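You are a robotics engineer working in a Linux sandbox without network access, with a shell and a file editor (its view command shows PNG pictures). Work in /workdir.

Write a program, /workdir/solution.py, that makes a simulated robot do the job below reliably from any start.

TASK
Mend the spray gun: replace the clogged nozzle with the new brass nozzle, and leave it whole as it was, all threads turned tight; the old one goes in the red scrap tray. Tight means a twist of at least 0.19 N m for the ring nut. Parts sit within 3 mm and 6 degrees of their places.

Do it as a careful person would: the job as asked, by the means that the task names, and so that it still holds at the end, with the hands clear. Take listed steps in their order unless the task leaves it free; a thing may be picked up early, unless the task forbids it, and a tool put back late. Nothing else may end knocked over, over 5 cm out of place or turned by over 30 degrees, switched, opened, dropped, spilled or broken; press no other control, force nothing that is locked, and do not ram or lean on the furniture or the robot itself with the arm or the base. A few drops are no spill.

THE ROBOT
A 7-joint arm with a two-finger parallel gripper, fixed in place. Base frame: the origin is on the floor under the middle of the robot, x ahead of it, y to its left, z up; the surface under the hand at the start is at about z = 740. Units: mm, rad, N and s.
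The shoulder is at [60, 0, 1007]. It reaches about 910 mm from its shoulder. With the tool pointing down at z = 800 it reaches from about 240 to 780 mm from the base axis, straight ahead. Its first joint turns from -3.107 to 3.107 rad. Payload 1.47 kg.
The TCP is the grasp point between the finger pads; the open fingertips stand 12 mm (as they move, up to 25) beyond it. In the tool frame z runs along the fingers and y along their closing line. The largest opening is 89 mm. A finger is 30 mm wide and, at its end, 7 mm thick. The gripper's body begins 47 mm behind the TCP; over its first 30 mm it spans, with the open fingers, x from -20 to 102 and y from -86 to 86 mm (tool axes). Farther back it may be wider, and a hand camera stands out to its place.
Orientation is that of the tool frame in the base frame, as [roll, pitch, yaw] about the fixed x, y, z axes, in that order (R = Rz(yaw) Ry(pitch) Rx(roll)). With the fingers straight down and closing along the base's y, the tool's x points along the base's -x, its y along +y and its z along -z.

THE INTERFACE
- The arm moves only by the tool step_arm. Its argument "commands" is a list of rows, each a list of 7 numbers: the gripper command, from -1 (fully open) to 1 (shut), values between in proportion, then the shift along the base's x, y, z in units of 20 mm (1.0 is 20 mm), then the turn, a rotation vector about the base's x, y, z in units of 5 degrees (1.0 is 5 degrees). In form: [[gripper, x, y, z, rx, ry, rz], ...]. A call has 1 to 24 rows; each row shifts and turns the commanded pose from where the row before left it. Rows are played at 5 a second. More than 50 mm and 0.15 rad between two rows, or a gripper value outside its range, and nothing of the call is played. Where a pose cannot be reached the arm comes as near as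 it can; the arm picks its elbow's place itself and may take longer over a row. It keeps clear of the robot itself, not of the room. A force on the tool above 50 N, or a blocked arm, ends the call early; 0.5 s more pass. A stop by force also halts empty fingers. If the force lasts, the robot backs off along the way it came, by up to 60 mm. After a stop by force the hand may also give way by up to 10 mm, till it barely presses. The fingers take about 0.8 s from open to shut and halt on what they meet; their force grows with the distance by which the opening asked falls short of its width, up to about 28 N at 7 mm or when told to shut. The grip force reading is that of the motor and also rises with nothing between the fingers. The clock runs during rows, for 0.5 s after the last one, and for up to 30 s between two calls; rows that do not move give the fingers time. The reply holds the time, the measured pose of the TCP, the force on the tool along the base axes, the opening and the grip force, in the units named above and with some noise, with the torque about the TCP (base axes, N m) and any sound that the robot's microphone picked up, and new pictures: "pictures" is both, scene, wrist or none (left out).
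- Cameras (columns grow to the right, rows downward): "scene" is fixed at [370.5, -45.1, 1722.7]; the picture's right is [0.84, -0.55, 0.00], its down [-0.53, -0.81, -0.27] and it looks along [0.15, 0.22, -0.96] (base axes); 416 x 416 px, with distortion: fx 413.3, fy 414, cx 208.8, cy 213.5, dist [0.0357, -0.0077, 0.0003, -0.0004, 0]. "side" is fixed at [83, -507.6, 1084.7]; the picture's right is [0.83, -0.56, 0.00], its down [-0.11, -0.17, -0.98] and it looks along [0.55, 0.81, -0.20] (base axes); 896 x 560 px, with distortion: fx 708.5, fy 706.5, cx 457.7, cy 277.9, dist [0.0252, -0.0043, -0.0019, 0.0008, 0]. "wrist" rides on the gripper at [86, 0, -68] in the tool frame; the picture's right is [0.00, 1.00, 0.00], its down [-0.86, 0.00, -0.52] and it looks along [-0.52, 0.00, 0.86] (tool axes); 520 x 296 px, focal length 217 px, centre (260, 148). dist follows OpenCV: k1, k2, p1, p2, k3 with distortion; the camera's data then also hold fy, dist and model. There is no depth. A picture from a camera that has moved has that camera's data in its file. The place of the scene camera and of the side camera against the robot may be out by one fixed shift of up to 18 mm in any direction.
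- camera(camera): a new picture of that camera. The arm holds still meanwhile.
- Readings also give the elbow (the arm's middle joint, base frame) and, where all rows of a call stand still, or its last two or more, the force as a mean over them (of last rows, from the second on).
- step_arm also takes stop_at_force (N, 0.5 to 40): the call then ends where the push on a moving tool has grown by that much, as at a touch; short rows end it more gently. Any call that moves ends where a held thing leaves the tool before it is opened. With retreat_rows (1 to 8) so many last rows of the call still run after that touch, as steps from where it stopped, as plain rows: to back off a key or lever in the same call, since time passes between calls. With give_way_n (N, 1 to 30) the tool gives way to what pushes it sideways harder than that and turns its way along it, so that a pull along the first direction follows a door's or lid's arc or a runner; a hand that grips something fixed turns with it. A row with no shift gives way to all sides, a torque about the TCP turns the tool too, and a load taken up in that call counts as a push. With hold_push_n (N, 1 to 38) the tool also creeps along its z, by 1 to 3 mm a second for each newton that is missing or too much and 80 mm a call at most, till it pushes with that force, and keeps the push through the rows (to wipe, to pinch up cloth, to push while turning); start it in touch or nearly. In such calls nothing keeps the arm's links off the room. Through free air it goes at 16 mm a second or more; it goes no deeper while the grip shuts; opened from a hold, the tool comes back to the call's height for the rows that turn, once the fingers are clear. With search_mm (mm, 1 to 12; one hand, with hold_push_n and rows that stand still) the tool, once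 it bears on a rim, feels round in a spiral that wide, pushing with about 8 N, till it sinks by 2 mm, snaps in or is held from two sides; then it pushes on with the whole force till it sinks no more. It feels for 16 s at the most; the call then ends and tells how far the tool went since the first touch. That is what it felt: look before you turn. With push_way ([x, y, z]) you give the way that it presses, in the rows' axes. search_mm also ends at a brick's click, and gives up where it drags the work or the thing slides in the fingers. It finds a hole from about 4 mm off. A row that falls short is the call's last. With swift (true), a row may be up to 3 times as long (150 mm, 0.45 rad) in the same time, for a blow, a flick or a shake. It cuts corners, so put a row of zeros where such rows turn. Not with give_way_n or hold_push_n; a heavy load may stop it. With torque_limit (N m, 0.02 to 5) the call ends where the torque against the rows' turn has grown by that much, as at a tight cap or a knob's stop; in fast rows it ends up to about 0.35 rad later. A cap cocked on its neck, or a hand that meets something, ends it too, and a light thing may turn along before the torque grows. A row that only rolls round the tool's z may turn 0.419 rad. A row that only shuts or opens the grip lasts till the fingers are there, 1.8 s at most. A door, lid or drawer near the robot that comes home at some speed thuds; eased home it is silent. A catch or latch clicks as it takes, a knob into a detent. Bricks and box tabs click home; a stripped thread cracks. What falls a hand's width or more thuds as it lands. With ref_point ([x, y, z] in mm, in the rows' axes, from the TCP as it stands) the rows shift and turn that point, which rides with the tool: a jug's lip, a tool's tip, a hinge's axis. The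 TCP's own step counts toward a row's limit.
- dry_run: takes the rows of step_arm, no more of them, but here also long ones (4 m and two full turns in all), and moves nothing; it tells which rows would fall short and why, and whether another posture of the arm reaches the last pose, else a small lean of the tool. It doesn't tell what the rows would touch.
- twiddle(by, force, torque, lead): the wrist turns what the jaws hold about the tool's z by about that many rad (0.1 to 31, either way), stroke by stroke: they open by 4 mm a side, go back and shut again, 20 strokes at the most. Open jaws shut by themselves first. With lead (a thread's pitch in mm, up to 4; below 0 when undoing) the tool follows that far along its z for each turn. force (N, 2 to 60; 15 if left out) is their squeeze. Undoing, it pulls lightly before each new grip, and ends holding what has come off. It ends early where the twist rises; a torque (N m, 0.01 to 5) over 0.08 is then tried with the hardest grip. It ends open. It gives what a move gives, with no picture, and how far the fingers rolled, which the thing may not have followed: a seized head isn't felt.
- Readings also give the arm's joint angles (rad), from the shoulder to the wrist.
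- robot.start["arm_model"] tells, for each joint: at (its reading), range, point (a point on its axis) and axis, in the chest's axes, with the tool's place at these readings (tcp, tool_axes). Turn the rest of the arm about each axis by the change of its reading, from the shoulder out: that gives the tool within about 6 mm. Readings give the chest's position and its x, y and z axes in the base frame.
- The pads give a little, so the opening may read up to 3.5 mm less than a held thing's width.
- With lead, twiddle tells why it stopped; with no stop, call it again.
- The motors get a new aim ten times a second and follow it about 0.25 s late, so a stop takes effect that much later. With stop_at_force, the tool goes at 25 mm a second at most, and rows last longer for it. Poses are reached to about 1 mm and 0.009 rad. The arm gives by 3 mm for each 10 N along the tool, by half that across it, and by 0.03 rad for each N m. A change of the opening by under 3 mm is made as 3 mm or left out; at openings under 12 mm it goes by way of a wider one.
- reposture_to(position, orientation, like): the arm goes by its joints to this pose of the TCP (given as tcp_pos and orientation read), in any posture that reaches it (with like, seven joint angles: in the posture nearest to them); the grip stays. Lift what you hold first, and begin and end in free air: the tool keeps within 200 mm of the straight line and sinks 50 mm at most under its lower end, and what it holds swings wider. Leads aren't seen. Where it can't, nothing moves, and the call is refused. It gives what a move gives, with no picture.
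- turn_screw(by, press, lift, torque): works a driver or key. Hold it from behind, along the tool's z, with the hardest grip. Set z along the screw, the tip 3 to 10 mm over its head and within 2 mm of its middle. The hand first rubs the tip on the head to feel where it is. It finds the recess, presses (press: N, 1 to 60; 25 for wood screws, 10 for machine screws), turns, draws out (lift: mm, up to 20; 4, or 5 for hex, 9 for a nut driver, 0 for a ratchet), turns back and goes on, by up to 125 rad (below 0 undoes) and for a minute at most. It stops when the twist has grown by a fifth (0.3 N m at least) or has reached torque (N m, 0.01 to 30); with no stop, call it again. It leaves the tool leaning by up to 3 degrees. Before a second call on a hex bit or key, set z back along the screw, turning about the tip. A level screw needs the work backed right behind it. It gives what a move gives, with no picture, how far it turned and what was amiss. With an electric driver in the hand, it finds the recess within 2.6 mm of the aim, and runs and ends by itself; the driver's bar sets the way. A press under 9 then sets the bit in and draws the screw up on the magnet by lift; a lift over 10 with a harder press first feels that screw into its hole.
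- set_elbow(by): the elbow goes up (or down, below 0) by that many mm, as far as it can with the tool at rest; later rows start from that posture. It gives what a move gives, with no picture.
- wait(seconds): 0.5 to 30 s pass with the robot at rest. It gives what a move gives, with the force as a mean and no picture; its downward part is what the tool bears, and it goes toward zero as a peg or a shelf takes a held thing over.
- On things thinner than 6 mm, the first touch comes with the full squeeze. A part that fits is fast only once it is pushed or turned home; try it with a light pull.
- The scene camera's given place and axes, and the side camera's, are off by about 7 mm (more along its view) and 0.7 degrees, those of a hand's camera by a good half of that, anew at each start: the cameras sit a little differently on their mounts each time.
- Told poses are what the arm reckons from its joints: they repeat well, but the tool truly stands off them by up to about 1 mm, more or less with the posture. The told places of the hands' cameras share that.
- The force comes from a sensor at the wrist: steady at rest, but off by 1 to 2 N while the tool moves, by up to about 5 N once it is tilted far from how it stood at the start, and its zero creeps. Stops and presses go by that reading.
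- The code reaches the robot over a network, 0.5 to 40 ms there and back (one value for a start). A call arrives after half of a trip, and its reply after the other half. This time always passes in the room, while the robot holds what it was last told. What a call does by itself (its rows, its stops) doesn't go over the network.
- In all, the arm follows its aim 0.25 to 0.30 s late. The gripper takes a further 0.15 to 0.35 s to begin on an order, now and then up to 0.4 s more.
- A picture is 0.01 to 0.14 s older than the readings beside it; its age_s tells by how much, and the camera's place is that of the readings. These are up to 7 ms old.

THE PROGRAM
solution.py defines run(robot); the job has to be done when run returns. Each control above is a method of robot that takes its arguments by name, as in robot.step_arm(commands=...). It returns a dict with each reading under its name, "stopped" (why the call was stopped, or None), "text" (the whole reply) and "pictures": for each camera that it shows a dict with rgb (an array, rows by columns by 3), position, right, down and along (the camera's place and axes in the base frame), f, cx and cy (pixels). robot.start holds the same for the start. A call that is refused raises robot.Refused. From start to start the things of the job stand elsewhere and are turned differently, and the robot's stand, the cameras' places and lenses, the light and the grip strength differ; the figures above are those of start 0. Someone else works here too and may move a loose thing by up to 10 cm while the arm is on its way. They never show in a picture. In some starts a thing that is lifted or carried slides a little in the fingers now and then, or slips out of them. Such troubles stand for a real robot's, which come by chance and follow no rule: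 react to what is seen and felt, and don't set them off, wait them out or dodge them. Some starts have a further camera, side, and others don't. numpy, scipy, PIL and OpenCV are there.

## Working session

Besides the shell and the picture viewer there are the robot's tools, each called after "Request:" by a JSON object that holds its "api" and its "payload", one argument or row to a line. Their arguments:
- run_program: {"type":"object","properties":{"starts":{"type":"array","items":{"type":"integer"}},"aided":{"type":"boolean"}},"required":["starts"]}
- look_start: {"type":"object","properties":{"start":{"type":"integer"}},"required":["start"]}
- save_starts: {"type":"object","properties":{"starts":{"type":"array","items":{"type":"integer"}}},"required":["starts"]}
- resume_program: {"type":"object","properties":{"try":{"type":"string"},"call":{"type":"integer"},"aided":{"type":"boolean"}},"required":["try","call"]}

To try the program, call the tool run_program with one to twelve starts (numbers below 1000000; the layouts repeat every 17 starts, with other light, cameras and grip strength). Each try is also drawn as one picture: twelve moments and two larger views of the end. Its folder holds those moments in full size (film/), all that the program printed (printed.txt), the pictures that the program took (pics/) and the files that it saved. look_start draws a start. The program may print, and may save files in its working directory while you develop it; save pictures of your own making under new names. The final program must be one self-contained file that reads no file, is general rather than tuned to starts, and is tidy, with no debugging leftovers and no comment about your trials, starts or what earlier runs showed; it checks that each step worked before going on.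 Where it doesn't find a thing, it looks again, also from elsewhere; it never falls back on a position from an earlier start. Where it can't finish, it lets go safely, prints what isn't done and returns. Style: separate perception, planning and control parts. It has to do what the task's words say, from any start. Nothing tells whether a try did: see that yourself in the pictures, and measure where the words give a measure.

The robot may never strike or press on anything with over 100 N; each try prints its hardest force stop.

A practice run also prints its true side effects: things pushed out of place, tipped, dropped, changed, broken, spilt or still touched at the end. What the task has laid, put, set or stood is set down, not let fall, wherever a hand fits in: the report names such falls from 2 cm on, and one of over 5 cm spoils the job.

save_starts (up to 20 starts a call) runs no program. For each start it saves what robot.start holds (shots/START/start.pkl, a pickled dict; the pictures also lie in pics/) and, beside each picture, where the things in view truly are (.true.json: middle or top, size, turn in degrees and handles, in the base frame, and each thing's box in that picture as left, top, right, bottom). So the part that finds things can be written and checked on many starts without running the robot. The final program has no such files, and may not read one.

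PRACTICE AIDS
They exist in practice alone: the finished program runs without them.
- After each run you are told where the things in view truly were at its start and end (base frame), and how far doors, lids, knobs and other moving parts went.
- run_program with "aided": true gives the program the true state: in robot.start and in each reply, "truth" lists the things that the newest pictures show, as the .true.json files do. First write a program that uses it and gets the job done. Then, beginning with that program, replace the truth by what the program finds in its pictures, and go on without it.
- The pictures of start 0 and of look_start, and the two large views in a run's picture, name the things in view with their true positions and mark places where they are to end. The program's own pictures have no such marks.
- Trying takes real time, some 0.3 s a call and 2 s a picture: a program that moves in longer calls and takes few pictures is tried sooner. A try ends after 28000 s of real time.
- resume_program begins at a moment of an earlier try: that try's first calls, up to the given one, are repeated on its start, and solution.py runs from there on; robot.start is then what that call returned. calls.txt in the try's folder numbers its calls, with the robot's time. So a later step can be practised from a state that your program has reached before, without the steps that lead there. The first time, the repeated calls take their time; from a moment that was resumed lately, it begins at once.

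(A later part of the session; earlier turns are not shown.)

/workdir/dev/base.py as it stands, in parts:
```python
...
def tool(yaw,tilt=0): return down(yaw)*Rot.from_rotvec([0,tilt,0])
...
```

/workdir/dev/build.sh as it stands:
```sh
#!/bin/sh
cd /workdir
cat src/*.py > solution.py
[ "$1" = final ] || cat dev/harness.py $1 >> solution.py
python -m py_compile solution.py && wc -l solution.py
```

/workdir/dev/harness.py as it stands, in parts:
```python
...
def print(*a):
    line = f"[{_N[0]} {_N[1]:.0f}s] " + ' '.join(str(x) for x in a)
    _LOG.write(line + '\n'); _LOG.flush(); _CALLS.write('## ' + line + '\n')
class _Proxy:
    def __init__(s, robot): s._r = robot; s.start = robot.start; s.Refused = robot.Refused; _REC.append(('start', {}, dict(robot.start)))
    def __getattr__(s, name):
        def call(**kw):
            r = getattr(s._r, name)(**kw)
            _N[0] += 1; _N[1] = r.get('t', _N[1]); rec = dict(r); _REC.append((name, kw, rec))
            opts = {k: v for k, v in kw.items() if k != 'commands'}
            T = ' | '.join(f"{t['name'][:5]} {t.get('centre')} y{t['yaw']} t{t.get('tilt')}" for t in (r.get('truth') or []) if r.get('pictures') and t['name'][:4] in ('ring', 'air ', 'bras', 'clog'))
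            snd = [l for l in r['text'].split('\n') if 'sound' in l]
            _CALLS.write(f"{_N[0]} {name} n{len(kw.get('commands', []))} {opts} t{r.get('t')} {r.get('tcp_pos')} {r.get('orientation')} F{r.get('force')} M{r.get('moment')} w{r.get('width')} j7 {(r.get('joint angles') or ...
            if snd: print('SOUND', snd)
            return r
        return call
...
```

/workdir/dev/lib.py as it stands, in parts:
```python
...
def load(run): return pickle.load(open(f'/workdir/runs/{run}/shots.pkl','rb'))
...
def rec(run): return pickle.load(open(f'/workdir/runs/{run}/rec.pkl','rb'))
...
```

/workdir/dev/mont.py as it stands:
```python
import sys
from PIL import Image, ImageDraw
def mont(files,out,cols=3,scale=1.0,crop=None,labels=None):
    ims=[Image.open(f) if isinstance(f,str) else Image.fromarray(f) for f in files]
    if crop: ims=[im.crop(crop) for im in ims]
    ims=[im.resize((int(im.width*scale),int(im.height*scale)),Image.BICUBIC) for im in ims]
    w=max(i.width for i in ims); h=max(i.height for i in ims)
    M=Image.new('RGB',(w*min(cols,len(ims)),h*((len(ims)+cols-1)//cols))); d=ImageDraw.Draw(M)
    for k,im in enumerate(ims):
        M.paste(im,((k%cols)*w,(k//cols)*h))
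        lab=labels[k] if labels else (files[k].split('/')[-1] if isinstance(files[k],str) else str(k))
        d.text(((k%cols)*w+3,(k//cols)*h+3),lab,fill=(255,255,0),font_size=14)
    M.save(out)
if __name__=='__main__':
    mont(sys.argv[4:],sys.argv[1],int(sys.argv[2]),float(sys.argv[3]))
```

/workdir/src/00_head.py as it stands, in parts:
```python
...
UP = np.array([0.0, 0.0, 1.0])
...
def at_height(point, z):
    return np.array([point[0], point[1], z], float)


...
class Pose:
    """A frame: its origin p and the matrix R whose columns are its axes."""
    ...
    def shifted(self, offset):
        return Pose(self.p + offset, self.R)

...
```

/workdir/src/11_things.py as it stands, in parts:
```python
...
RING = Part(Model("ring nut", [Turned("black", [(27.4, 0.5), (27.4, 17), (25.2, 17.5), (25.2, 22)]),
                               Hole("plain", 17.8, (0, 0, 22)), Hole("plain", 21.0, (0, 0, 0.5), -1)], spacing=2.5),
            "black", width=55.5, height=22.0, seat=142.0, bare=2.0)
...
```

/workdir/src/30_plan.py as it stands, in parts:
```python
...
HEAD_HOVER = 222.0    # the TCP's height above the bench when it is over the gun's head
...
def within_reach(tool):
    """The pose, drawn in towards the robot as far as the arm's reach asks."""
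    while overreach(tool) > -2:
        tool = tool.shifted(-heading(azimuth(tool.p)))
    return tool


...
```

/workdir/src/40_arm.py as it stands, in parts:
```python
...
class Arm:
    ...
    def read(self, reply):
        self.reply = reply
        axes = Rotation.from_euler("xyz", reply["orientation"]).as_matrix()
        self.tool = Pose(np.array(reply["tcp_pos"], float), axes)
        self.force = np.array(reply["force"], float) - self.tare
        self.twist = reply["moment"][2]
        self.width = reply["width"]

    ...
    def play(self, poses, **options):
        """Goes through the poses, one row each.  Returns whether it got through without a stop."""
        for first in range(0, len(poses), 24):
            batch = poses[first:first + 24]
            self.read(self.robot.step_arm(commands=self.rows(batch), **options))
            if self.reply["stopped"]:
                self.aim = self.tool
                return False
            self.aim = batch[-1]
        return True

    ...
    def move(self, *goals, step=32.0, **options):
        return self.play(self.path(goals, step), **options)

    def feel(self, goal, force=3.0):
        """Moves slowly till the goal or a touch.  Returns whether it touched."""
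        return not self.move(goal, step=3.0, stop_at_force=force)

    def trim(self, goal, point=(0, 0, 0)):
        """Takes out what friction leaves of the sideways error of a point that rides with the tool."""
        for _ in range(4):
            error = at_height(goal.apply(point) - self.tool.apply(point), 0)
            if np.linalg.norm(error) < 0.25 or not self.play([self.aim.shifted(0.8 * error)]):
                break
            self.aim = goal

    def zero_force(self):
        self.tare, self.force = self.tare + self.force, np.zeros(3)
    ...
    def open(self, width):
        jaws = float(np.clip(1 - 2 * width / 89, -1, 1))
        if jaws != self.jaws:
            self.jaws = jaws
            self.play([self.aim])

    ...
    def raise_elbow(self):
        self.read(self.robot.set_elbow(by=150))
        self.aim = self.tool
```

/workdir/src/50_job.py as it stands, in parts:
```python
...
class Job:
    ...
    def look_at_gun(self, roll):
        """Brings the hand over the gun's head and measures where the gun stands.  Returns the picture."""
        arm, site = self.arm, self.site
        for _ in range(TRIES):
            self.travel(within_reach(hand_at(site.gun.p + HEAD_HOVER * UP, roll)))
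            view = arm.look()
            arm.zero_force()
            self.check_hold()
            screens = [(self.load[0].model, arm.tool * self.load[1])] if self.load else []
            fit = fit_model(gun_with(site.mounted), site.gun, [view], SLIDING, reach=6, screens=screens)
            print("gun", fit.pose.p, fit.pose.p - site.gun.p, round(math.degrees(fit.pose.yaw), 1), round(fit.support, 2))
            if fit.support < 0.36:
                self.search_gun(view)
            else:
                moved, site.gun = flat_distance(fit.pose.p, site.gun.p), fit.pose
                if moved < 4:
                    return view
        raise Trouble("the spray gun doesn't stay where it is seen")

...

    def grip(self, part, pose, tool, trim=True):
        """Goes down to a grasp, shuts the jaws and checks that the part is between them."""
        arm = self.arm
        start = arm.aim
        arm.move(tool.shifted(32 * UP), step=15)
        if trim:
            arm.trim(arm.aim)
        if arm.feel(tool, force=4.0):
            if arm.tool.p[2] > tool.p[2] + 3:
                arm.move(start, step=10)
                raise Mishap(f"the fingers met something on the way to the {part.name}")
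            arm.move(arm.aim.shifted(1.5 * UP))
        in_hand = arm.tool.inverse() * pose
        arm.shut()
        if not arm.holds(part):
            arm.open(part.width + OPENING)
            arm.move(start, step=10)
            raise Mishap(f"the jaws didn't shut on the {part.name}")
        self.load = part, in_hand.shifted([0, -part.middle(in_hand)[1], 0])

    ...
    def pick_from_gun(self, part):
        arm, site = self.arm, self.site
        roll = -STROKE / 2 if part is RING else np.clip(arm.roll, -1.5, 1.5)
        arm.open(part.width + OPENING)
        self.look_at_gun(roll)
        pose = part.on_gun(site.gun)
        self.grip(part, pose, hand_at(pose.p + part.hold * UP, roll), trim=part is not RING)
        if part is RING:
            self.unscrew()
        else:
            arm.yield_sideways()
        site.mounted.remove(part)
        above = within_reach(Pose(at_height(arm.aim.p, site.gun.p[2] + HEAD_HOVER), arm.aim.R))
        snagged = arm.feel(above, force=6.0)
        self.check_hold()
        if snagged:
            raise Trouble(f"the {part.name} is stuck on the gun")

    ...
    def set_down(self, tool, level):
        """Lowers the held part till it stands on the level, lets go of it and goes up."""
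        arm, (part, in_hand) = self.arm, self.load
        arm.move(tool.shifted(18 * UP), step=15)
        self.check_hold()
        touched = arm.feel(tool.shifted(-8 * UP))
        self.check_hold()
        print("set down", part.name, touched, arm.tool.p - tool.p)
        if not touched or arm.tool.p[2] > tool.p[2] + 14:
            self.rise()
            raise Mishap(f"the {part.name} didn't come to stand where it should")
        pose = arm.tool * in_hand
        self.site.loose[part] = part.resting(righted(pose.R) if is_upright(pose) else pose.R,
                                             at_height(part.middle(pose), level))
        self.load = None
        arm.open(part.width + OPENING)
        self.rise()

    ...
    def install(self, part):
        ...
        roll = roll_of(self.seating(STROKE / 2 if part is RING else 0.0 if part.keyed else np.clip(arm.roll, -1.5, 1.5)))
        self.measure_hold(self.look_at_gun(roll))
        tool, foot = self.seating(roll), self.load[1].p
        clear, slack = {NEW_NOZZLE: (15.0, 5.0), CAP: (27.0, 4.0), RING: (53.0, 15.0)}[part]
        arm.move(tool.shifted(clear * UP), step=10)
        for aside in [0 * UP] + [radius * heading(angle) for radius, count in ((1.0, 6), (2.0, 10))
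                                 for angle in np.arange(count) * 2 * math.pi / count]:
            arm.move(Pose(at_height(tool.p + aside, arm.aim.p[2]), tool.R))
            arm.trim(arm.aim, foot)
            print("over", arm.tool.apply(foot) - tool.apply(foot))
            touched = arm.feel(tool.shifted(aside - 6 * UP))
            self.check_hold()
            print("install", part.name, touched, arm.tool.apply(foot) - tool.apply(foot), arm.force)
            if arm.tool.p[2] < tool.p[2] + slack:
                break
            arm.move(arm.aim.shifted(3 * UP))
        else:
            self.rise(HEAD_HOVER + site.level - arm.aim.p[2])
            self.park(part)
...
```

View /workdir/start0/pics/000_side.png

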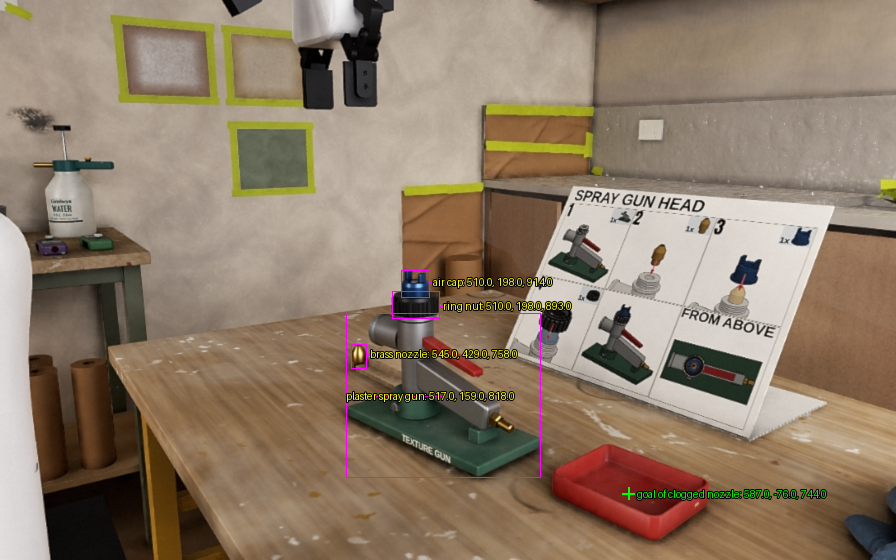

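```bash
cd /workdir && cat runs/011_start0/log.txt | cut -c1-220 | head -80; ls runs/011_start0; cat shots/0/*.true.json 2>/dev/null | head -c 2500; ls shots/0 shots/0/pics
```

```text
[14 21s] calib [ 2.  -1.5  1.7] 738.8644562839005 [510.9 198.6 738.9]
[16 29s] gun [510.5 199.3 738.9] [-0.4  0.6  0. ] -79.6 0.6
[18 33s] gun [510.1 198.2 738.9] [-0.4 -1.   0. ] -79.4 0.53
[20 37s] gun [511.  198.3 738.9] [0.8 0.1 0. ] -79.9 0.52
[20 37s] calib [ 1.8 -1.7  1.7] 739.1423627633018 [510.7 198.6 739.7]
[24 49s] examine brass nozzle [544.  427.  738.9] [array([547. , 430. , 739.1])] 0.68
[24 49s] located brass nozzle [545.9 429.  757.8] 0.6 36
[27 56s] gun [510.5 198.8 739.7] [-0.2  0.2  0. ] -79.5 0.61
[32 65s] unscrew [509.  198.6 907.5] [511.7 196.7 908.4] [ 0.6 -5.6  0.4]
[34 67s]    pull [511.7 196.6 908.4] [ 4.3 -1.2 -5.7]
[39 76s] unscrew [509.1 197.2 909.4] [510.3 197.8 910.4] [ 0.  -3.4  0.2]
[41 77s]    pull [510.3 197.8 910.4] [ 2.3  0.3 -6.1]
[46 86s] unscrew [509.1 196.3 911.4] [509.8 198.2 912.6] [-2.2  0.3  0.8]
[48 88s]    pull [509.8 198.2 912.6] [ 2.3  1.2 -5.6]
[53 97s] unscrew [508.6 196.4 913.3] [509.9 198.1 913.9] [-0.6 -0.5 -0.5]
[54 98s]    pull [509.8 198.  913.9] [ 1.5  0.4 -7.8]
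[59 107s] unscrew [508.6 196.4 915.2] [510.1 198.1 916.7] [ 0.6 -0.5  0.3]
[60 108s]    pull [510.1 198.1 916.7] [ 3.   0.6 -5.4]
[65 117s] unscrew [508.6 196.4 917.1] [509.8 197.9 918.1] [ 0.5 -0.1 -0.6]
[66 118s]    pull [509.6 198.1 921. ] [ 0.  -0.3 -0.4]
[68 122s] hold ring nut [ 1.7  0.  13.8] [-0.1  0.6 14.5] [0.1 0.  0. ] 0.49
[71 129s] set down ring nut True [1.4 1.2 0.8]
[76 136s] gun [510.5 198.9 739.7] [0.  0.1 0. ] -79.7 0.54
[85 148s] hold air cap [ 0.5  0.  13.6] [ 1.5  0.6 12.9] [ 0.1 -4.  -0.3] 0.43
[88 154s] set down air cap True [-0.3 -0.6 -0.5]
[93 162s] gun [510.6 198.8 739.7] [ 0.1 -0.   0. ] -79.9 0.46
[103 177s] tray (array([-0.5,  1.4,  0.3]), 0.54)
[105 181s] set down clogged nozzle True [ 0.8 -0.5  1.1]
[109 190s] pick brass nozzle [-0.1  0.2  0. ] 0.67 1.02 [6.7 0. ]
[118 201s] the brass nozzle has slipped out
[122 207s] examine brass nozzle [546.  429.3 739.1] [array([568. , 436. , 739.1])] 0.62
[122 207s] located brass nozzle [568.8 432.7 750. ] 87.8 12
[122 207s] not done: there is no room to take the brass nozzle
[122 207s] END cpu 12
calls.txt
film
film.png
log.txt
moves.txt
pics
printed.txt
rec.pkl
solution.py
shots/0:
pics
start.pkl

shots/0/pics:
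000_scene.json
000_scene.png
000_scene.true.json
000_side.json
000_side.png
000_side.true.json
000_wrist.json
000_wrist.png
000_wrist.true.json
```

```bash
cd /workdir && python - <<'EOF'
import re
p='src/40_arm.py'; s=open(p).read()
s=s.replace('''        """Goes through the poses, one row each.  Returns whether it got through without a stop."""
''','''        """Goes through the poses, one row each, in whole tenths of a mm.  Returns whether there was no stop."""
        poses = [Pose(self.aim.p + np.round(pose.p - self.aim.p, 1), pose.R) for pose in poses]
''')
s=s.replace('''    def feel(self, goal, force=3.0):
        """Moves slowly till the goal or a touch.  Returns whether it touched."""
        return not self.move(goal, step=3.0, stop_at_force=force)
''','''    def feel(self, z, force=3.0):
        """Moves slowly up or down, till the height z or a touch.  Returns whether it touched."""
        return not self.move(within_reach(Pose(at_height(self.aim.p, z), self.aim.R)), step=3.0, stop_at_force=force)
''')
s=s.replace('''                break
            self.aim = goal
''','''                break
''')
s=s.replace('''        self.read(self.robot.set_elbow(by=150))
        self.aim = self.tool
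''','''        self.read(self.robot.set_elbow(by=150))
''')
open(p,'w').write(s)
p='src/50_job.py'; s=open(p).read()
s=s.replace('''    def grip(self, part, pose, tool, trim=True):''','''    def grip(self, part, pose, tool):''')
s=s.replace('''        if trim:
            arm.trim(arm.aim)
        if arm.feel(tool, force=4.0):''','''        arm.trim(tool)
        if arm.feel(tool.p[2], force=4.0):''')
s=s.replace(", roll), trim=part is not RING)",", roll))")
s=s.replace('''        above = within_reach(Pose(at_height(arm.aim.p, site.gun.p[2] + HEAD_HOVER), arm.aim.R))
        snagged = arm.feel(above, force=6.0)''','''        snagged = arm.feel(site.gun.p[2] + HEAD_HOVER, force=6.0)''')
s=s.replace("touched = arm.feel(tool.shifted(-8 * UP))","touched = arm.feel(tool.p[2] - 8)")
s=s.replace('''            arm.trim(arm.aim, foot)
''','''            arm.trim(tool.shifted(aside), foot)
''')
s=s.replace("touched = arm.feel(tool.shifted(aside - 6 * UP))","touched = arm.feel(tool.p[2] - 6)")
open(p,'w').write(s)
p='src/40_arm.py'; s=open(p).read()
s=s.replace("self.move(within_reach(Pose(at_height(self.aim.p, z), self.aim.R)), step=3.0","self.move(Pose(at_height(self.aim.p, z), self.aim.R), step=3.0")
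open(p,'w').write(s)
p='dev/harness.py'; s=open(p).read()
s=s.replace("""            r = getattr(s._r, name)(**kw)
""","""            if _N[0] + 1 < len(_OLD):
                assert _OLD[_N[0] + 1][0] == name
                r = _OLD[_N[0] + 1][2]
                if 'commands' in kw and (np.shape(kw['commands']) != np.shape(_OLD[_N[0] + 1][1]['commands']) or np.abs(np.subtract(kw['commands'], _OLD[_N[0] + 1][1]['commands'])).max() > 1e-3): print('REPLAY DIFFERS')
            else: r = getattr(s._r, name)(**kw)
""")
s=s.replace("s.start = robot.start; s.Refused = robot.Refused; _REC.append(('start', {}, dict(robot.start)))","s.start = _OLD[0][2] if _OLD else robot.start; s.Refused = robot.Refused; _REC.append(('start', {}, dict(s.start)))")
s=s.replace("class _Proxy:","_OLD = []\ndef replay(run, n): _OLD[:] = _pk.load(open(f'/workdir/runs/{run}/rec.pkl', 'rb'))[:n + 1]\nclass _Proxy:")
open(p,'w').write(s)
EOF
dev/build.sh; head -5 runs/011_start0/calls.txt; head -3 runs/011_start0/moves.txt | cut -c1-200
```

```text
1577 solution.py
1 1.0 s set_elbow
2 1.8 s step_arm
3 1.8 s camera
4 3.4 s step_arm
5 4.9 s step_arm
1 set_elbow n0 {'by': 150} t1.0 [397.7, 152.9, 1128.1] [-3.142, 0.0, 3.14] F[-0.1, 0.2, 0.0] M[-0.02, -0.02, 0.01] w88.9 j7 -2.522    
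2 step_arm n1 {'pictures': 'wrist'} t1.8 [397.8, 152.9, 1128.2] [-3.142, 0.0, 3.14] F[-0.1, 0.2, 0.0] M[-0.03, -0.01, 0.01] w88.9 j7 -2.522   brass [545.0, 429.0, 758.0] y88.0 t0 | air c [510.0, 198.0
3 camera n0 {'camera': 'scene'} tNone None None FNone MNone wNone j7 0   brass [545.0, 429.0, 758.0] y88.0 t0 | air c [510.0, 198.0, 914.0] y-79.0 t0 | ring  [510.0, 198.0, 893.0] y-79.0 t0 | clogg [5
```

Request:
{"api": "run_program", "payload": {
  "starts": [1],
  "aided": true
}}

```text
start 1: the program ran to its end; ended at 604 s after 467 calls; force stops 0; side effects: none; picture: runs/012_start1/film.png
truly, at the start (base frame, mm): plaster spray gun middle [428.0, -522.0, 818.0], turned -132.0 degrees; brass nozzle middle [567.0, -313.0, 758.0], turned -98.0 degrees; air cap middle [456.0, -492.0, 914.0], turned -132.0 degrees; ring nut middle [456.0, -492.0, 893.0], turned -132.0 degrees; clogged nozzle middle [456.0, -492.0, 902.0], turned -132.0 degrees; gun scrap top [123.0, -592.0, 744.0], turned -114.0 degrees
truly, at the end (base frame, mm): plaster spray gun middle [428.0, -522.0, 818.0], turned -132.0 degrees; brass nozzle middle [168.0, -714.0, 758.0], turned -22.0 degrees; air cap middle [354.0, -917.0, 757.0], turned -14.0 degrees; ring nut middle [456.0, -492.0, 893.0], turned -155.0 degrees; clogged nozzle middle [122.0, -592.0, 762.0], turned -172.0 degrees; gun scrap top [123.0, -592.0, 744.0], turned -114.0 degrees; spray gun leaflet middle [589.0, -684.0, 873.0], turned -129.0 degrees; spares board middle [511.0, -291.0, 751.0], turned -134.0 degrees; red scrap tray middle [123.0, -592.0, 752.0], turned -114.0 degrees
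```

```bash
cd /workdir && cut -c1-170 runs/012_start1/log.txt | head -150
```

```text
[14 22s] calib [ 8.8 -0.2 -5. ] 739.7681782975117 [ 456.4 -493.8  739.8]
[16 28s] gun [ 456.1 -494.1  739.8] [-0.3 -0.2  0. ] -132.5 0.52
[18 32s] gun [ 456.  -493.6  739.8] [-0.2  0.5  0. ] -132.7 0.5
[20 36s] gun [ 456.1 -493.3  739.8] [0.1 0.2 0. ] -132.7 0.56
[20 36s] calib [ 8.8  0.1 -5. ] 739.6650956009845 [ 456.1 -493.7  740.4]
[24 47s] examine brass nozzle [ 568.  -314.   739.8] [array([ 568. , -314. ,  739.7])] 0.7
[24 47s] located brass nozzle [ 567.1 -314.1  757.3] 1.6 -85
[28 56s] gun [ 456.1 -493.3  740.4] [-0.   0.4  0. ] -132.5 0.6
[37 68s] unscrew [ 455.5 -492.9  908.2] [ 455.7 -492.5  908.6] [-2.3  1.2  1.3]
[39 70s]    pull [ 455.6 -492.5  908.6] [ 2.5 -3.1 -3.8]
[44 79s] unscrew [ 454.9 -492.6  910.1] [ 455.7 -492.4  909.8] [ 2.7 -1.5 -0.1]
[46 81s]    pull [ 455.7 -492.4  909.8] [ 2.9 -0.1 -4. ]
[51 90s] unscrew [ 455.6 -493.   912. ] [ 455.8 -492.5  912.2] [-0.4 -0.3  0.6]
[52 91s]    pull [ 455.8 -492.5  912.3] [ 0.3 -1.  -4.3]
[57 100s] unscrew [ 455.6 -493.   913.9] [ 455.5 -492.6  914.1] [-0.5 -0.6  0.6]
[58 102s]    pull [ 455.5 -492.6  914.1] [ 0.7 -1.4 -6.3]
[64 112s] unscrew [ 455.8 -493.2  915.8] [ 455.7 -492.3  915.7] [-0.4  2.5  0.7]
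[66 114s]    pull [ 455.8 -492.3  915.7] [ 1.8 -1.2 -7.8]
[71 123s] unscrew [ 455.7 -492.6  917.7] [ 455.4 -492.4  916.8] [-0.2 -1.3 -0.3]
[73 125s]    pull [ 455.7 -492.4  920.2] [-0.1 -0.1 -0.3]
[75 129s] hold ring nut [-0.1 -0.  13.1] [-2.1  0.5 13.9] [ 0.1 -0.1  0. ] 0.33
[78 136s] set down ring nut True [ 0.6  0.3 -0.3]
[83 144s] gun [ 456.  -493.9  740.4] [-0.1 -0.6  0. ] -132.8 0.46
[92 156s] hold air cap [ 0.4 -0.  13.3] [-1.4  0.7 15.6] [ 0.  -2.5 -0. ] 0.32
[95 163s] set down air cap True [ 0.1 -0.4 -1.4]
[100 170s] gun [ 456.3 -494.   740.4] [ 0.3 -0.1  0. ] -132.7 0.45
[108 185s] tray (array([-1.9,  0.5, -0.1]), 0.44)
[110 188s] set down clogged nozzle True [-0.8  0.3  1.9]
[114 196s] pick brass nozzle [-0.5 -0.6  0. ] 0.68 1.43 [5.8 0. ]
[123 207s] hold brass nozzle [-0.1  0.  20.6] [-3.2  0.2 29.3] [-0.3 -2.8  0. ] 0.38
[125 211s] gun [ 456.3 -494.   740.4] [ 0.  -0.1  0. ] -132.9 0.45
[125 211s] hold brass nozzle [-3.2  0.2 29.3] [-8.5  0.7 33.9] [-0.  -4.7  0. ] 0.4
[131 217s] over [-1.  -0.1 14.2]
[132 220s] install brass nozzle True [-0.4 -0.6 -2.9] [-0.1 -0.4  1. ]
[135 223s] gun [ 456.1 -494.1  740.4] [-0.2 -0.1  0. ] -132.7 0.39
[135 223s] seat brass nozzle [2.3 1.5 5.5] 1.9 0.0 0.57
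[138 229s] pick air cap [1.4 0.4 0. ] 0.6 1.47 [31.3  0. ]
[147 239s] hold air cap [-0.4  0.  14. ] [-1.7  0.8 15.2] [-0.1 -1.5 -2.9] 0.33
[149 243s] gun [ 456.1 -494.   740.4] [-0.   0.1  0. ] -132.8 0.43
[149 243s] hold air cap [-1.7  0.8 15.2] [-10.1   0.3  20.8] [-0.1 -5.7 -3. ] 0.34
[155 248s] over [-0.6 -0.1 26.6]
[156 251s] install air cap True [-0.5  0.   1.3] [0.2 0.3 0.5]
[159 254s] gun [ 457.  -493.9  740.4] [0.9 0.1 0. ] -132.7 0.41
[159 254s] seat air cap [5.8 1.9 4.7] 2.5 12.1 0.43
[162 259s] pick ring nut [-0.   1.3  0. ] 0.38 1.23 [15.5  0. ]
[167 267s] hold ring nut [-0.2  0.  13.2] [-1.1  0.4 13.5] [-0.1 -0.3  0. ] 0.39
[169 271s] gun [ 455.7 -494.2  740.4] [-1.3 -0.3  0. ] -132.5 0.47
[169 271s] hold ring nut [-1.1  0.4 13.5] [-2.2  0.5 14.1] [0.1 2.7 0. ] 0.3
[175 276s] over [ 0.1 -1.  52.5]
[176 277s] install ring nut True [ 0.1 -1.  47.1] [-0.7  0.  -1.4]
[178 279s] over [ 0.9  0.2 49.8]
[179 280s] install ring nut True [ 1.2  0.2 47.2] [-0.6  0.  -2.4]
[181 282s] over [ 0.4  1.  49.8]
[182 283s] install ring nut True [ 1.1  0.4 46.8] [-0.6  0.3 -2.1]
[188 288s] over [-0.3  0.5 49.7]
[189 289s] install ring nut True [ 0.1 -0.2 46.7] [-0.5  0.1 -1.6]
[195 293s] over [-0.9 -0.3 49.7]
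[196 295s] install ring nut True [-0.1 -0.1 46.9] [-0.7  0.  -1.5]
[198 296s] over [-0.7 -1.  49.5]
[199 298s] install ring nut True [-0.7 -0.9 46.7] [-0.7  0.  -1.8]
[203 301s] over [ 0.6 -1.1 49.1]
[204 302s] install ring nut True [ 0.9 -0.8 46.9] [-0.5  0.3 -1.9]
[210 306s] over [ 2.3 -0.9 49.1]
[211 308s] install ring nut True [ 2.3 -0.5 46.5] [-0.7  0.3 -1.8]
[217 312s] over [ 1.2  0.8 49.1]
[218 313s] install ring nut True [ 2.6  1.1 46.5] [-0.6  0.3 -2.3]
[220 315s] over [ 0.4  1.8 49.2]
[221 316s] install ring nut True [ 0.3  2.1 46.8] [-0.4 -0.2 -2. ]
[227 321s] over [-0.8  2.8 50. ]
[228 322s] install ring nut True [ 0.   2.  46.7] [-0.5 -0.2 -2.1]
[234 326s] over [-0.7  0.9 50. ]
[235 328s] install ring nut True [-0.5  0.8 46.7] [-0.7  0.2 -2.1]
[241 332s] over [-2.2 -0.4 49. ]
[242 334s] install ring nut True [-1.8 -0.2 46.9] [-0.5  0.3 -2.3]
[248 338s] over [-2.3 -1.5 50.4]
[249 339s] install ring nut True [-1.3 -1.6 46.7] [-0.7  0.3 -2.2]
[255 344s] over [-0.7 -2.7 49.7]
[256 345s] install ring nut True [-0.7 -2.3 46.7] [-0.8  0.2 -1.8]
[258 346s] over [ 0.4 -1.9 49.4]
[259 348s] install ring nut True [ 1.1 -2.2 46.2] [-0.7  0.4 -2.5]
[263 351s] over [ 1.6 -1.3 48.7]
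[264 352s] install ring nut True [ 2.4 -1.3 45.4] [-0.7  0.4 -2.7]
[267 354s] hold ring nut [-1.1  0.4 13.5] [-2.4  0.3 15.3] [-0.1 -3.5 -0. ] 0.2
[270 361s] set down ring nut True [-0.7 -0.3  3. ]
[272 363s] the ring nut didn't go on
[274 365s] pick ring nut [-0.6 -1.6  0. ] 0.33 1.94 [32.7  0. ]
[279 373s] hold ring nut [-0.5 -0.  12.7] [-1.6  0.7 13.7] [ 0.2 -0.1 -0. ] 0.34
[281 377s] gun [ 456.3 -493.5  740.4] [0.6 0.7 0. ] -132.5 0.51
[281 377s] hold ring nut [-1.6  0.7 13.7] [-1.5  0.5 13.6] [ 0.2  3.3 -0. ] 0.3
[287 381s] over [-0.6  0.2 55.9]
[288 382s] install ring nut True [-0.3  0.  54.7] [-0.1  0.2 -1.2]
[290 384s] over [ 1.1 -0.1 58. ]
[291 385s] install ring nut True [ 1.3  0.3 52.8] [ 0.2 -0.1  0.1]
[294 388s] over [ 0.3  1.  55.9]
[295 389s] install ring nut True [-0.   0.9 53.3] [-0.4  0.2  0.1]
[301 394s] over [-0.7  0.2 55.5]
[302 395s] install ring nut True [-0.5  0.8 53.4] [-0.3  0.1 -0.2]
[305 397s] over [-1.2 -0.  56.4]
[306 398s] install ring nut True [-0.  -0.6 52.9] [-0.6  0.3 -0.3]
[311 402s] over [-0.4 -0.8 56.2]
[312 403s] install ring nut True [-0.7 -0.5 53.5] [-0.6  0.4 -0.1]
[314 405s] over [ 0.4 -1.  55.8]
[315 406s] install ring nut True [ 0.8 -1.1 52.9] [-0.3  0.   0. ]
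[321 411s] over [ 1.8  0.5 55.4]
[322 412s] install ring nut True [ 3.  -0.4 52.3] [-0.4  0.  -0.5]
[328 417s] over [ 2.4  1.8 55.7]
[329 419s] install ring nut True [ 3.   1.6 36.5] [-0.4  0.3 -0.1]
[335 424s] over [ 0.4  2.  39.3]
[336 425s] install ring nut True [ 0.3  1.2 37.4] [-1.  -0.7 -0.2]
[342 429s] over [-0.5  1.6 39.8]
[343 431s] install ring nut True [-0.7  1.6 37.2] [-1.1 -0.8 -0.1]
[349 435s] over [-1.4  1.1 39.8]
[350 437s] install ring nut True [-2.2  1.2 36.6] [-0.9 -1.1  0.2]
[355 440s] over [-1.9 -0.2 38.8]
[356 442s] install ring nut True [-2.4 -1.  35.2] [-1.  -0.7 -0.3]
[362 446s] over [-1.4 -1.2 37.9]
[363 448s] install ring nut True [-1.7 -2.  34.9] [-1.1 -1.3  0.1]
[369 452s] over [-0.6 -1.7 37.2]
[370 454s] install ring nut True [-0.7 -2.5 35. ] [-1.3 -1.1  0.2]
[373 456s] over [ 0.8 -1.8 38.3]
[374 457s] install ring nut True [ 0.3 -2.7 35.2] [-1.8 -0.7  0.2]
[377 459s] over [ 1.6 -1.3 37.9]
[378 460s] install ring nut True [ 0.9 -1.5 36.2] [-1.1 -0.9  0.1]
[381 463s] hold ring nut [-1.6  0.7 13.7] [-5.5  0.6 17.1] [-0.   0.3  0. ] 0.21
[384 469s] set down ring nut True [0.3 1.2 3.8]
[386 472s] the ring nut didn't go on
[388 474s] pick ring nut [-1.1 -1.6  0. ] 0.33 1.93 [33.4  0. ]
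[388 474s] the ring nut isn't where it was
[392 481s] examine ring nut [ 370.3 -378.6  739.7] [array([ 373. , -377. ,  739.7])] 0.67
[392 481s] located ring nut [ 369.6 -379.8  749.9] 2.4 -158
[394 486s] pick ring nut [-0.9 -0.3  0. ] 0.44 1.24 [15.3  0. ]
[403 496s] hold ring nut [ 0.4  0.  13.6] [-0.5  0.5 14.1] [-0.1 -2.6  0. ] 0.38
[405 500s] gun [ 456.6 -493.7  740.4] [ 0.3 -0.3  0. ] -132.5 0.47
[405 500s] hold ring nut [-0.5  0.5 14.1] [-1.7  0.9 14.7] [ 0.1 -0.1 -0. ] 0.3
[411 505s] over [-0.8  0.1 53.3]
[412 509s] install ring nut True [-0.7  0.1 11.7] [ 0.2 -0.2  0.9]
[413 512s] screw [ 455.8 -491.7  917.9] [ 456.4 -491.9  918.3] [ 2.  -2.6  0.2] 0.01 -1.99 None
[419 522s] screw [ 455.7 -491.7  916. ] [ 455.4 -492.9  916.1] [ 1.3 -4.1  0.6] 0.01 -1.99 None
[425 532s] screw [ 455.4 -492.1  914.1] [ 455.7 -492.9  914.4] [ 2.3 -3.7  0.9] 0.04 -1.99 None
[430 541s] screw [ 456.  -493.   912.2] [ 456.2 -492.7  912.6] [-0.  -0.6  3. ] 0.04 -1.99 None
[436 556s] screw [ 455.3 -492.3  910.3] [ 456.  -492.4  911. ] [ 2.1 -3.   2.5] 0.04 -1.99 None
[442 574s] screw [ 455.8 -493.1  908.4] [ 455.9 -492.8  908.1] [-0.2 -0.5  0.6] 0.02 -1.99 None
[446 584s] screw [ 455.5 -492.1  907.4] [ 455.5 -492.1  907.4] [-0.4  0.1  0.5] -0.18 0.34 stopped in row 18: the torque grew by the amount asked; the commanded pose is n
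[447 586s] tight -0.18 0.337 0.339 [-0.3 -0.1  0.6] 55.5
[449 587s] tight 0.17 0.307 0.321 [-0.3 -0.3  0.5] 55.5
[451 589s] tight 0.19 0.277 0.29 [-0.1 -0.4  0.8] 55.5
[453 591s] tight 0.22 0.247 0.264 [-0.3 -0.4  0.5] 55.5
[455 592s] tight 0.22 0.217 0.231 [-0.  -0.4  0.5] 55.5
[457 594s] tight 0.23 0.187 0.203 [-0.1 -0.2  0.3] 55.5
[459 596s] tight 0.27 0.157 0.177 [-0.1 -0.1  0.6] 55.5
```

View /workdir/runs/012_start1/film.png

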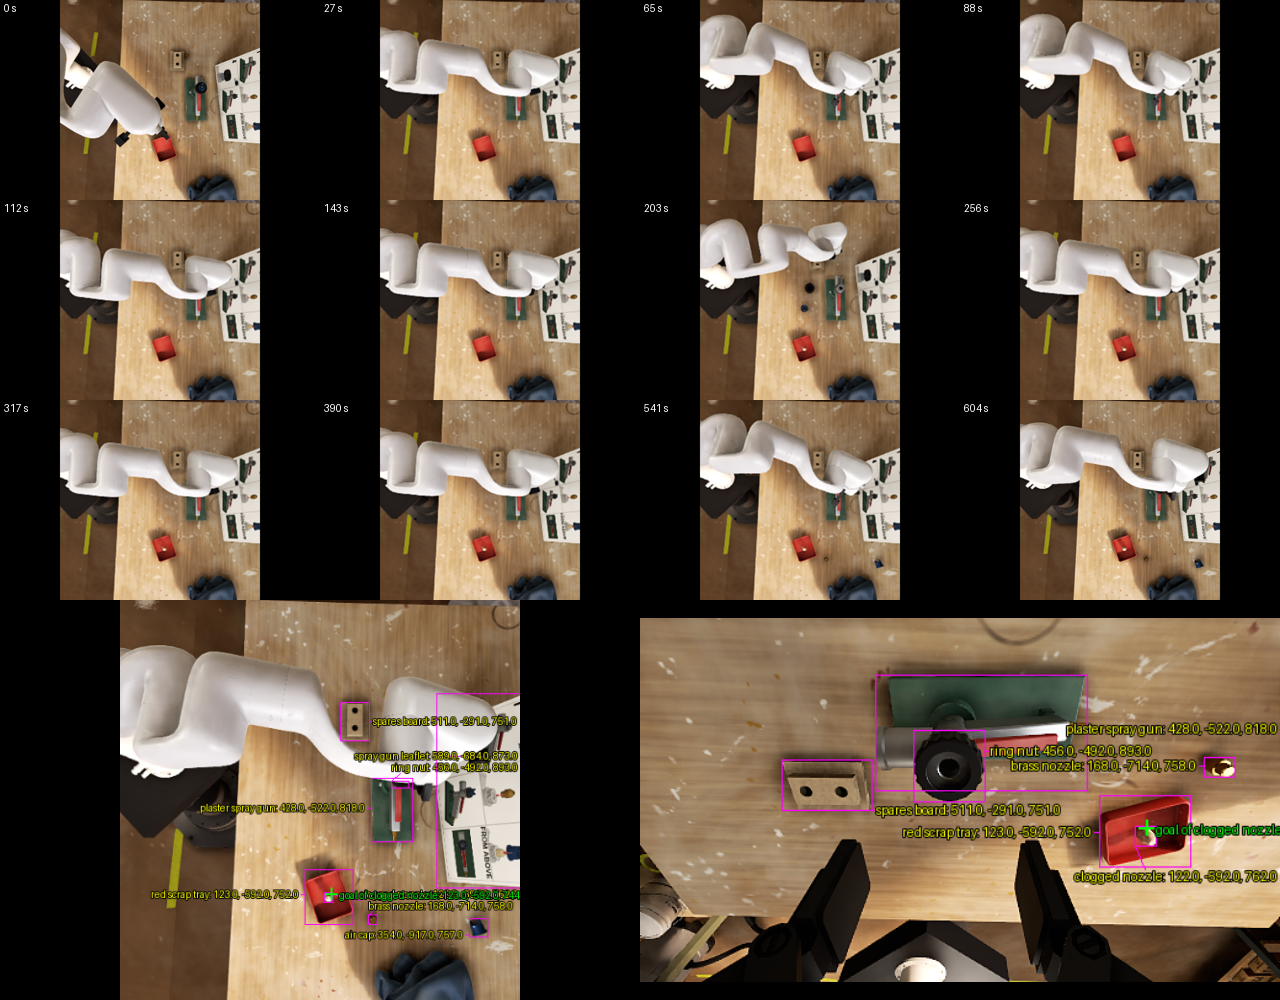

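```bash
cd /workdir && awk '$1>=114 && $1<=160 || /^##/' runs/012_start1/moves.txt | awk '/^114 /{p=1} /^161 /{p=0} p' | head -62 | sed -e 's/step_arm //' -e 's/| ring.*| clogg.*//' | cut -c1-330; tail -8 runs/012_start1/log.txt
```

```text
114 n1 {'pictures': 'wrist'} t196.4 [566.9, -314.3, 828.3] [3.14, 0.004, 0.871] F[0.2, -0.1, 0.2] M[0.02, 0.03, 0.0] w36.0 j7 -1.262   brass [567.0, -313.0, 758.0] y-98.0 t0 | air c [271.0, -438.0, 758.0] y-138.0 t0 
## [114 196s] pick brass nozzle [-0.5 -0.6  0. ] 0.68 1.43 [5.8 0. ]
115 n2 {} t197.4 [567.0, -314.4, 810.4] [3.14, 0.004, 0.871] F[0.1, 0.0, -0.1] M[0.01, 0.03, 0.01] w36.0 j7 -1.253    
116 n1 {} t198.4 [566.3, -314.6, 809.9] [3.14, 0.004, 0.871] F[0.4, -0.1, -0.1] M[0.03, 0.07, 0.01] w36.0 j7 -1.255    
117 n1 {} t199.1 [566.0, -314.9, 810.0] [3.14, 0.004, 0.871] F[0.1, -0.2, 0.2] M[0.03, 0.02, 0.0] w36.0 j7 -1.255    
118 n1 {} t199.9 [567.5, -314.9, 809.9] [3.14, 0.004, 0.871] F[0.1, -0.3, -0.1] M[0.06, 0.02, 0.0] w36.0 j7 -1.255    
119 n1 {} t200.7 [566.7, -314.1, 809.8] [3.14, 0.004, 0.871] F[0.3, -0.1, -0.1] M[0.02, 0.05, -0.01] w36.0 j7 -1.253    
120 n11 {'stop_at_force': 4.0} t203.4 [566.7, -314.5, 777.9] [3.142, 0.004, 0.871] F[0.2, 0.0, -0.3] M[0.02, 0.02, -0.01] w36.0 j7 -1.243    
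121 n1 {} t204.8 [566.6, -314.5, 777.9] [3.142, 0.004, 0.871] F[0.0, 0.0, -0.2] M[0.02, 0.0, -0.01] w22.0 j7 -1.243    
122 n4 {} t206.2 [566.3, -314.8, 828.0] [3.142, 0.004, 0.871] F[0.2, 0.4, -0.7] M[-0.05, 0.04, -0.01] w22.0 j7 -1.267    
123 n1 {'pictures': 'wrist'} t207.0 [566.5, -314.7, 827.8] [3.142, 0.004, 0.871] F[0.3, 0.0, -0.6] M[-0.01, 0.06, -0.01] w22.0 j7 -1.265   brass [567.0, -313.0, 808.0] y-98.0 t0 | air c [271.0, -438.0, 758.0] y-138.0 t0 
## [123 207s] hold brass nozzle [-0.1  0.  20.6] [-3.2  0.2 29.3] [-0.3 -2.8  0. ] 0.38
124 n13 {} t210.2 [455.8, -494.0, 961.9] [3.14, 0.002, 0.536] F[0.2, 0.2, -0.7] M[-0.02, 0.03, -0.01] w22.0 j7 -1.346    
125 n1 {'pictures': 'wrist'} t210.9 [456.0, -493.7, 962.1] [3.14, 0.002, 0.538] F[0.2, 0.3, -0.7] M[-0.04, 0.03, -0.01] w22.0 j7 -1.346   brass [457.0, -493.0, 942.0] y-117.0 t0 | air c [271.0, -438.0, 758.0] y-138.0 t0 
## [125 211s] gun [ 456.3 -494.   740.4] [ 0.  -0.1  0. ] -132.9 0.45
## [125 211s] hold brass nozzle [-3.2  0.2 29.3] [-8.5  0.7 33.9] [-0.  -4.7  0. ] 0.4
126 n2 {} t212.8 [460.6, -490.2, 951.0] [3.124, -0.106, 0.54] F[0.3, -0.3, -1.0] M[0.06, 0.04, 0.01] w22.0 j7 -1.398    
127 n1 {} t214.4 [460.2, -490.2, 952.0] [3.124, -0.106, 0.54] F[0.3, -0.2, -1.0] M[0.05, 0.04, 0.0] w22.0 j7 -1.398    
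128 n1 {} t215.1 [459.6, -491.2, 952.0] [3.124, -0.106, 0.538] F[0.1, -0.2, -0.8] M[0.04, 0.01, 0.01] w22.0 j7 -1.4    
129 n1 {} t215.9 [459.6, -489.6, 951.3] [3.124, -0.106, 0.54] F[0.4, 0.0, -0.7] M[0.01, 0.06, 0.02] w22.0 j7 -1.398    
130 n1 {} t216.7 [460.4, -490.6, 952.0] [3.124, -0.106, 0.54] F[0.3, -0.2, -1.1] M[0.05, 0.03, 0.02] w22.0 j7 -1.398    
131 n1 {} t217.4 [458.8, -490.4, 951.2] [3.124, -0.106, 0.538] F[0.4, 0.4, -0.8] M[-0.03, 0.07, 0.01] w22.0 j7 -1.4    
## [131 217s] over [-1.  -0.1 14.2]
132 n8 {'stop_at_force': 3.0} t219.7 [459.4, -490.9, 934.1] [3.124, -0.106, 0.538] F[0.1, -0.1, 0.3] M[0.03, 0.03, 0.02] w22.0 j7 -1.401 stopped in row 8: the force on the tool changed by as much as was asked; the commanded pos   
## [132 220s] install brass nozzle True [-0.4 -0.6 -2.9] [-0.1 -0.4  1. ]
133 n1 {} t221.1 [459.4, -490.8, 934.1] [3.124, -0.106, 0.538] F[0.2, 0.0, 0.0] M[0.01, 0.05, 0.01] w35.6 j7 -1.401    
134 n3 {} t222.3 [456.3, -493.5, 962.4] [-3.14, -0.002, 0.529] F[-0.1, 0.1, -0.1] M[-0.01, -0.02, 0.0] w35.6 j7 -1.344    
135 n1 {'pictures': 'wrist'} t223.1 [456.2, -493.6, 962.5] [-3.14, -0.002, 0.529] F[-0.1, 0.2, -0.1] M[-0.02, -0.01, 0.0] w35.6 j7 -1.344   brass [462.0, -489.0, 914.0] y-117.0 t7 | air c [271.0, -438.0, 758.0] y-138.0 t0 
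## [135 223s] gun [ 456.1 -494.1  740.4] [-0.2 -0.1  0. ] -132.7 0.39
## [135 223s] seat brass nozzle [2.3 1.5 5.5] 1.9 0.0 0.57
136 n1 {} t224.7 [456.2, -493.6, 962.5] [3.141, -0.002, 0.529] F[0.3, 0.3, -0.2] M[-0.04, 0.04, 0.0] w45.6 j7 -1.344    
137 n13 {} t227.9 [269.9, -440.2, 821.3] [3.14, 0.003, 0.349] F[0.4, 0.1, 0.0] M[-0.01, 0.06, -0.01] w45.6 j7 -1.433    
138 n1 {'pictures': 'wrist'} t228.7 [269.7, -439.9, 821.4] [3.14, 0.003, 0.349] F[0.4, 0.1, -0.1] M[0.0, 0.06, 0.0] w45.6 j7 -1.433   brass [462.0, -489.0, 914.0] y-117.0 t7 | air c [271.0, -438.0, 758.0] y-138.0 t0 
## [138 229s] pick air cap [1.4 0.4 0. ] 0.6 1.47 [31.3  0. ]
139 n2 {} t229.7 [271.4, -439.5, 803.3] [3.141, 0.003, 0.349] F[0.2, 0.1, -0.3] M[-0.01, 0.03, 0.0] w45.6 j7 -1.405    
140 n1 {} t230.5 [271.3, -439.5, 803.4] [3.14, 0.003, 0.349] F[0.1, 0.3, -0.2] M[-0.04, 0.02, 0.01] w45.6 j7 -1.407    
141 n1 {} t231.2 [271.4, -439.6, 803.5] [3.14, 0.003, 0.349] F[0.3, 0.2, 0.2] M[-0.01, 0.03, 0.01] w45.6 j7 -1.407    
142 n1 {} t232.0 [271.4, -440.9, 803.3] [3.14, 0.003, 0.349] F[0.1, 0.1, 0.0] M[-0.01, 0.03, 0.0] w45.6 j7 -1.407    
143 n1 {} t232.8 [271.7, -439.6, 803.2] [3.14, 0.003, 0.349] F[-0.1, 0.0, 0.0] M[0.02, -0.01, 0.0] w45.6 j7 -1.407    
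144 n11 {'stop_at_force': 4.0} t235.5 [272.0, -440.2, 771.7] [3.14, 0.003, 0.349] F[0.0, 0.1, 0.2] M[0.0, -0.02, 0.01] w45.6 j7 -1.391    
145 n1 {} t236.9 [271.9, -440.1, 771.7] [3.14, 0.003, 0.349] F[0.1, -0.1, 0.1] M[0.0, 0.0, 0.01] w32.9 j7 -1.391    
146 n4 {} t238.3 [271.9, -439.7, 821.8] [3.14, 0.003, 0.349] F[-0.1, -0.1, -0.5] M[0.02, -0.02, -0.02] w32.9 j7 -1.417    
147 n1 {'pictures': 'wrist'} t239.0 [271.9, -439.7, 821.4] [3.14, 0.003, 0.349] F[0.2, 0.0, -0.2] M[0.01, 0.02, -0.02] w32.9 j7 -1.417   brass [462.0, -489.0, 914.0] y-117.0 t7 | air c [272.0, -439.0, 808.0] y-138.0 t0 
## [147 239s] hold air cap [-0.4  0.  14. ] [-1.7  0.8 15.2] [-0.1 -1.5 -2.9] 0.33
148 n14 {} t242.6 [455.9, -493.4, 961.8] [-3.138, 0.0, 0.406] F[0.2, 0.1, -0.2] M[0.0, 0.03, 0.0] w32.9 j7 -1.222    
149 n1 {'pictures': 'wrist'} t243.4 [455.9, -493.7, 962.2] [-3.14, 0.0, 0.406] F[0.1, 0.0, 0.0] M[0.02, 0.03, 0.0] w32.9 j7 -1.222   brass [462.0, -489.0, 914.0] y-117.0 t7 | air c [456.0, -493.0, 949.0] y-134.0 t0 
## [149 243s] gun [ 456.1 -494.   740.4] [-0.   0.1  0. ] -132.8 0.43
## [149 243s] hold air cap [-1.7  0.8 15.2] [-10.1   0.3  20.8] [-0.1 -5.7 -3. ] 0.34
150 n2 {} t244.4 [462.6, -490.2, 963.0] [-3.134, -0.125, 0.354] F[0.0, 0.2, -0.6] M[-0.01, -0.02, 0.0] w32.9 j7 -1.229    
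151 n1 {} t245.2 [462.3, -490.3, 962.8] [-3.133, -0.124, 0.354] F[0.2, -0.1, -0.9] M[0.03, 0.01, 0.0] w32.9 j7 -1.229    
152 n1 {} t245.9 [463.5, -491.3, 963.0] [-3.133, -0.124, 0.354] F[0.3, 0.0, -0.6] M[0.02, 0.03, 0.0] w32.9 j7 -1.227    
153 n1 {} t246.7 [463.5, -491.3, 963.0] [-3.133, -0.124, 0.354] F[0.3, 0.0, -0.7] M[0.02, 0.04, 0.0] w32.9 j7 -1.227    
154 n1 {} t247.5 [463.5, -491.3, 963.0] [-3.133, -0.124, 0.354] F[0.4, 0.1, -0.5] M[0.0, 0.06, 0.0] w32.9 j7 -1.227    
155 n1 {} t248.3 [462.4, -491.4, 962.9] [-3.134, -0.124, 0.354] F[0.2, 0.1, -0.2] M[0.0, 0.02, 0.01] w32.9 j7 -1.23    
## [155 248s] over [-0.6 -0.1 26.6]
156 n12 {'stop_at_force': 3.0} t251.1 [462.5, -491.3, 937.6] [-3.133, -0.124, 0.354] F[0.3, 0.3, 0.5] M[0.03, 0.03, 0.01] w32.9 j7 -1.234 stopped in row 11: the force on the tool changed by as much as was asked; the commanded po   
## [156 251s] install air cap True [-0.5  0.   1.3] [0.2 0.3 0.5]
157 n1 {} t252.2 [462.5, -491.3, 937.5] [-3.133, -0.124, 0.354] F[0.3, -0.2, -0.5] M[0.05, 0.03, 0.01] w45.6 j7 -1.234    
158 n3 {} t253.4 [455.6, -494.2, 962.6] [3.138, -0.002, 0.346] F[0.2, -0.3, -0.1] M[0.06, 0.03, -0.01] w45.6 j7 -1.168    
159 n1 {'pictures': 'wrist'} t254.2 [455.7, -494.2, 962.6] [3.138, 0.0, 0.346] F[0.1, -0.3, -0.5] M[0.06, 0.01, -0.01] w45.6 j7 -1.168   brass [466.0, -489.0, 914.0] y-117.0 t0 | air c [466.0, -489.0, 924.0] y-137.0 t3 
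## [159 254s] gun [ 457.  -493.9  740.4] [0.9 0.1 0. ] -132.7 0.41
## [159 254s] seat air cap [5.8 1.9 4.7] 2.5 12.1 0.43
[457 594s] tight 0.23 0.187 0.203 [-0.1 -0.2  0.3] 55.5
[459 596s] tight 0.27 0.157 0.177 [-0.1 -0.1  0.6] 55.5
[461 598s] tight 0.3 0.127 0.147 [-0.  -0.3  0.5] 55.5
[464 601s] gun [ 456.  -493.6  740.4] [-0.6  0.2  0. ] -132.6 0.47
[464 601s] seat ring nut [-0.5  0.3 -1. ] 0.4 -0.0 0.65
[466 603s] gun [ 456.  -493.5  740.4] [-0.  0.  0.] -132.6 0.47
[466 603s] seat air cap [-0.5 -0.8 -3.8] 0.4 8.0 0.07
[467 604s] END cpu 12
```

```bash
cd /workdir && cat > /tmp/v.py <<'EOF'
exec(open('/workdir/dev/lib.py').read())
R=rec('012_start1')
ims=[]
for n in (123,125,135,147,149,159):
    r=R[n][2]; im=np.asarray(r['pictures']['wrist']['rgb'])[90:270,170:350]
    im=(255*(im/255)**0.7).astype(np.uint8)
    ims.append(cv2.resize(im,None,fx=2.4,fy=2.4,interpolation=cv2.INTER_CUBIC))
mont(ims,'/tmp/m.png',3,1)
EOF
python /tmp/v.py
```

```text
(no output)
```

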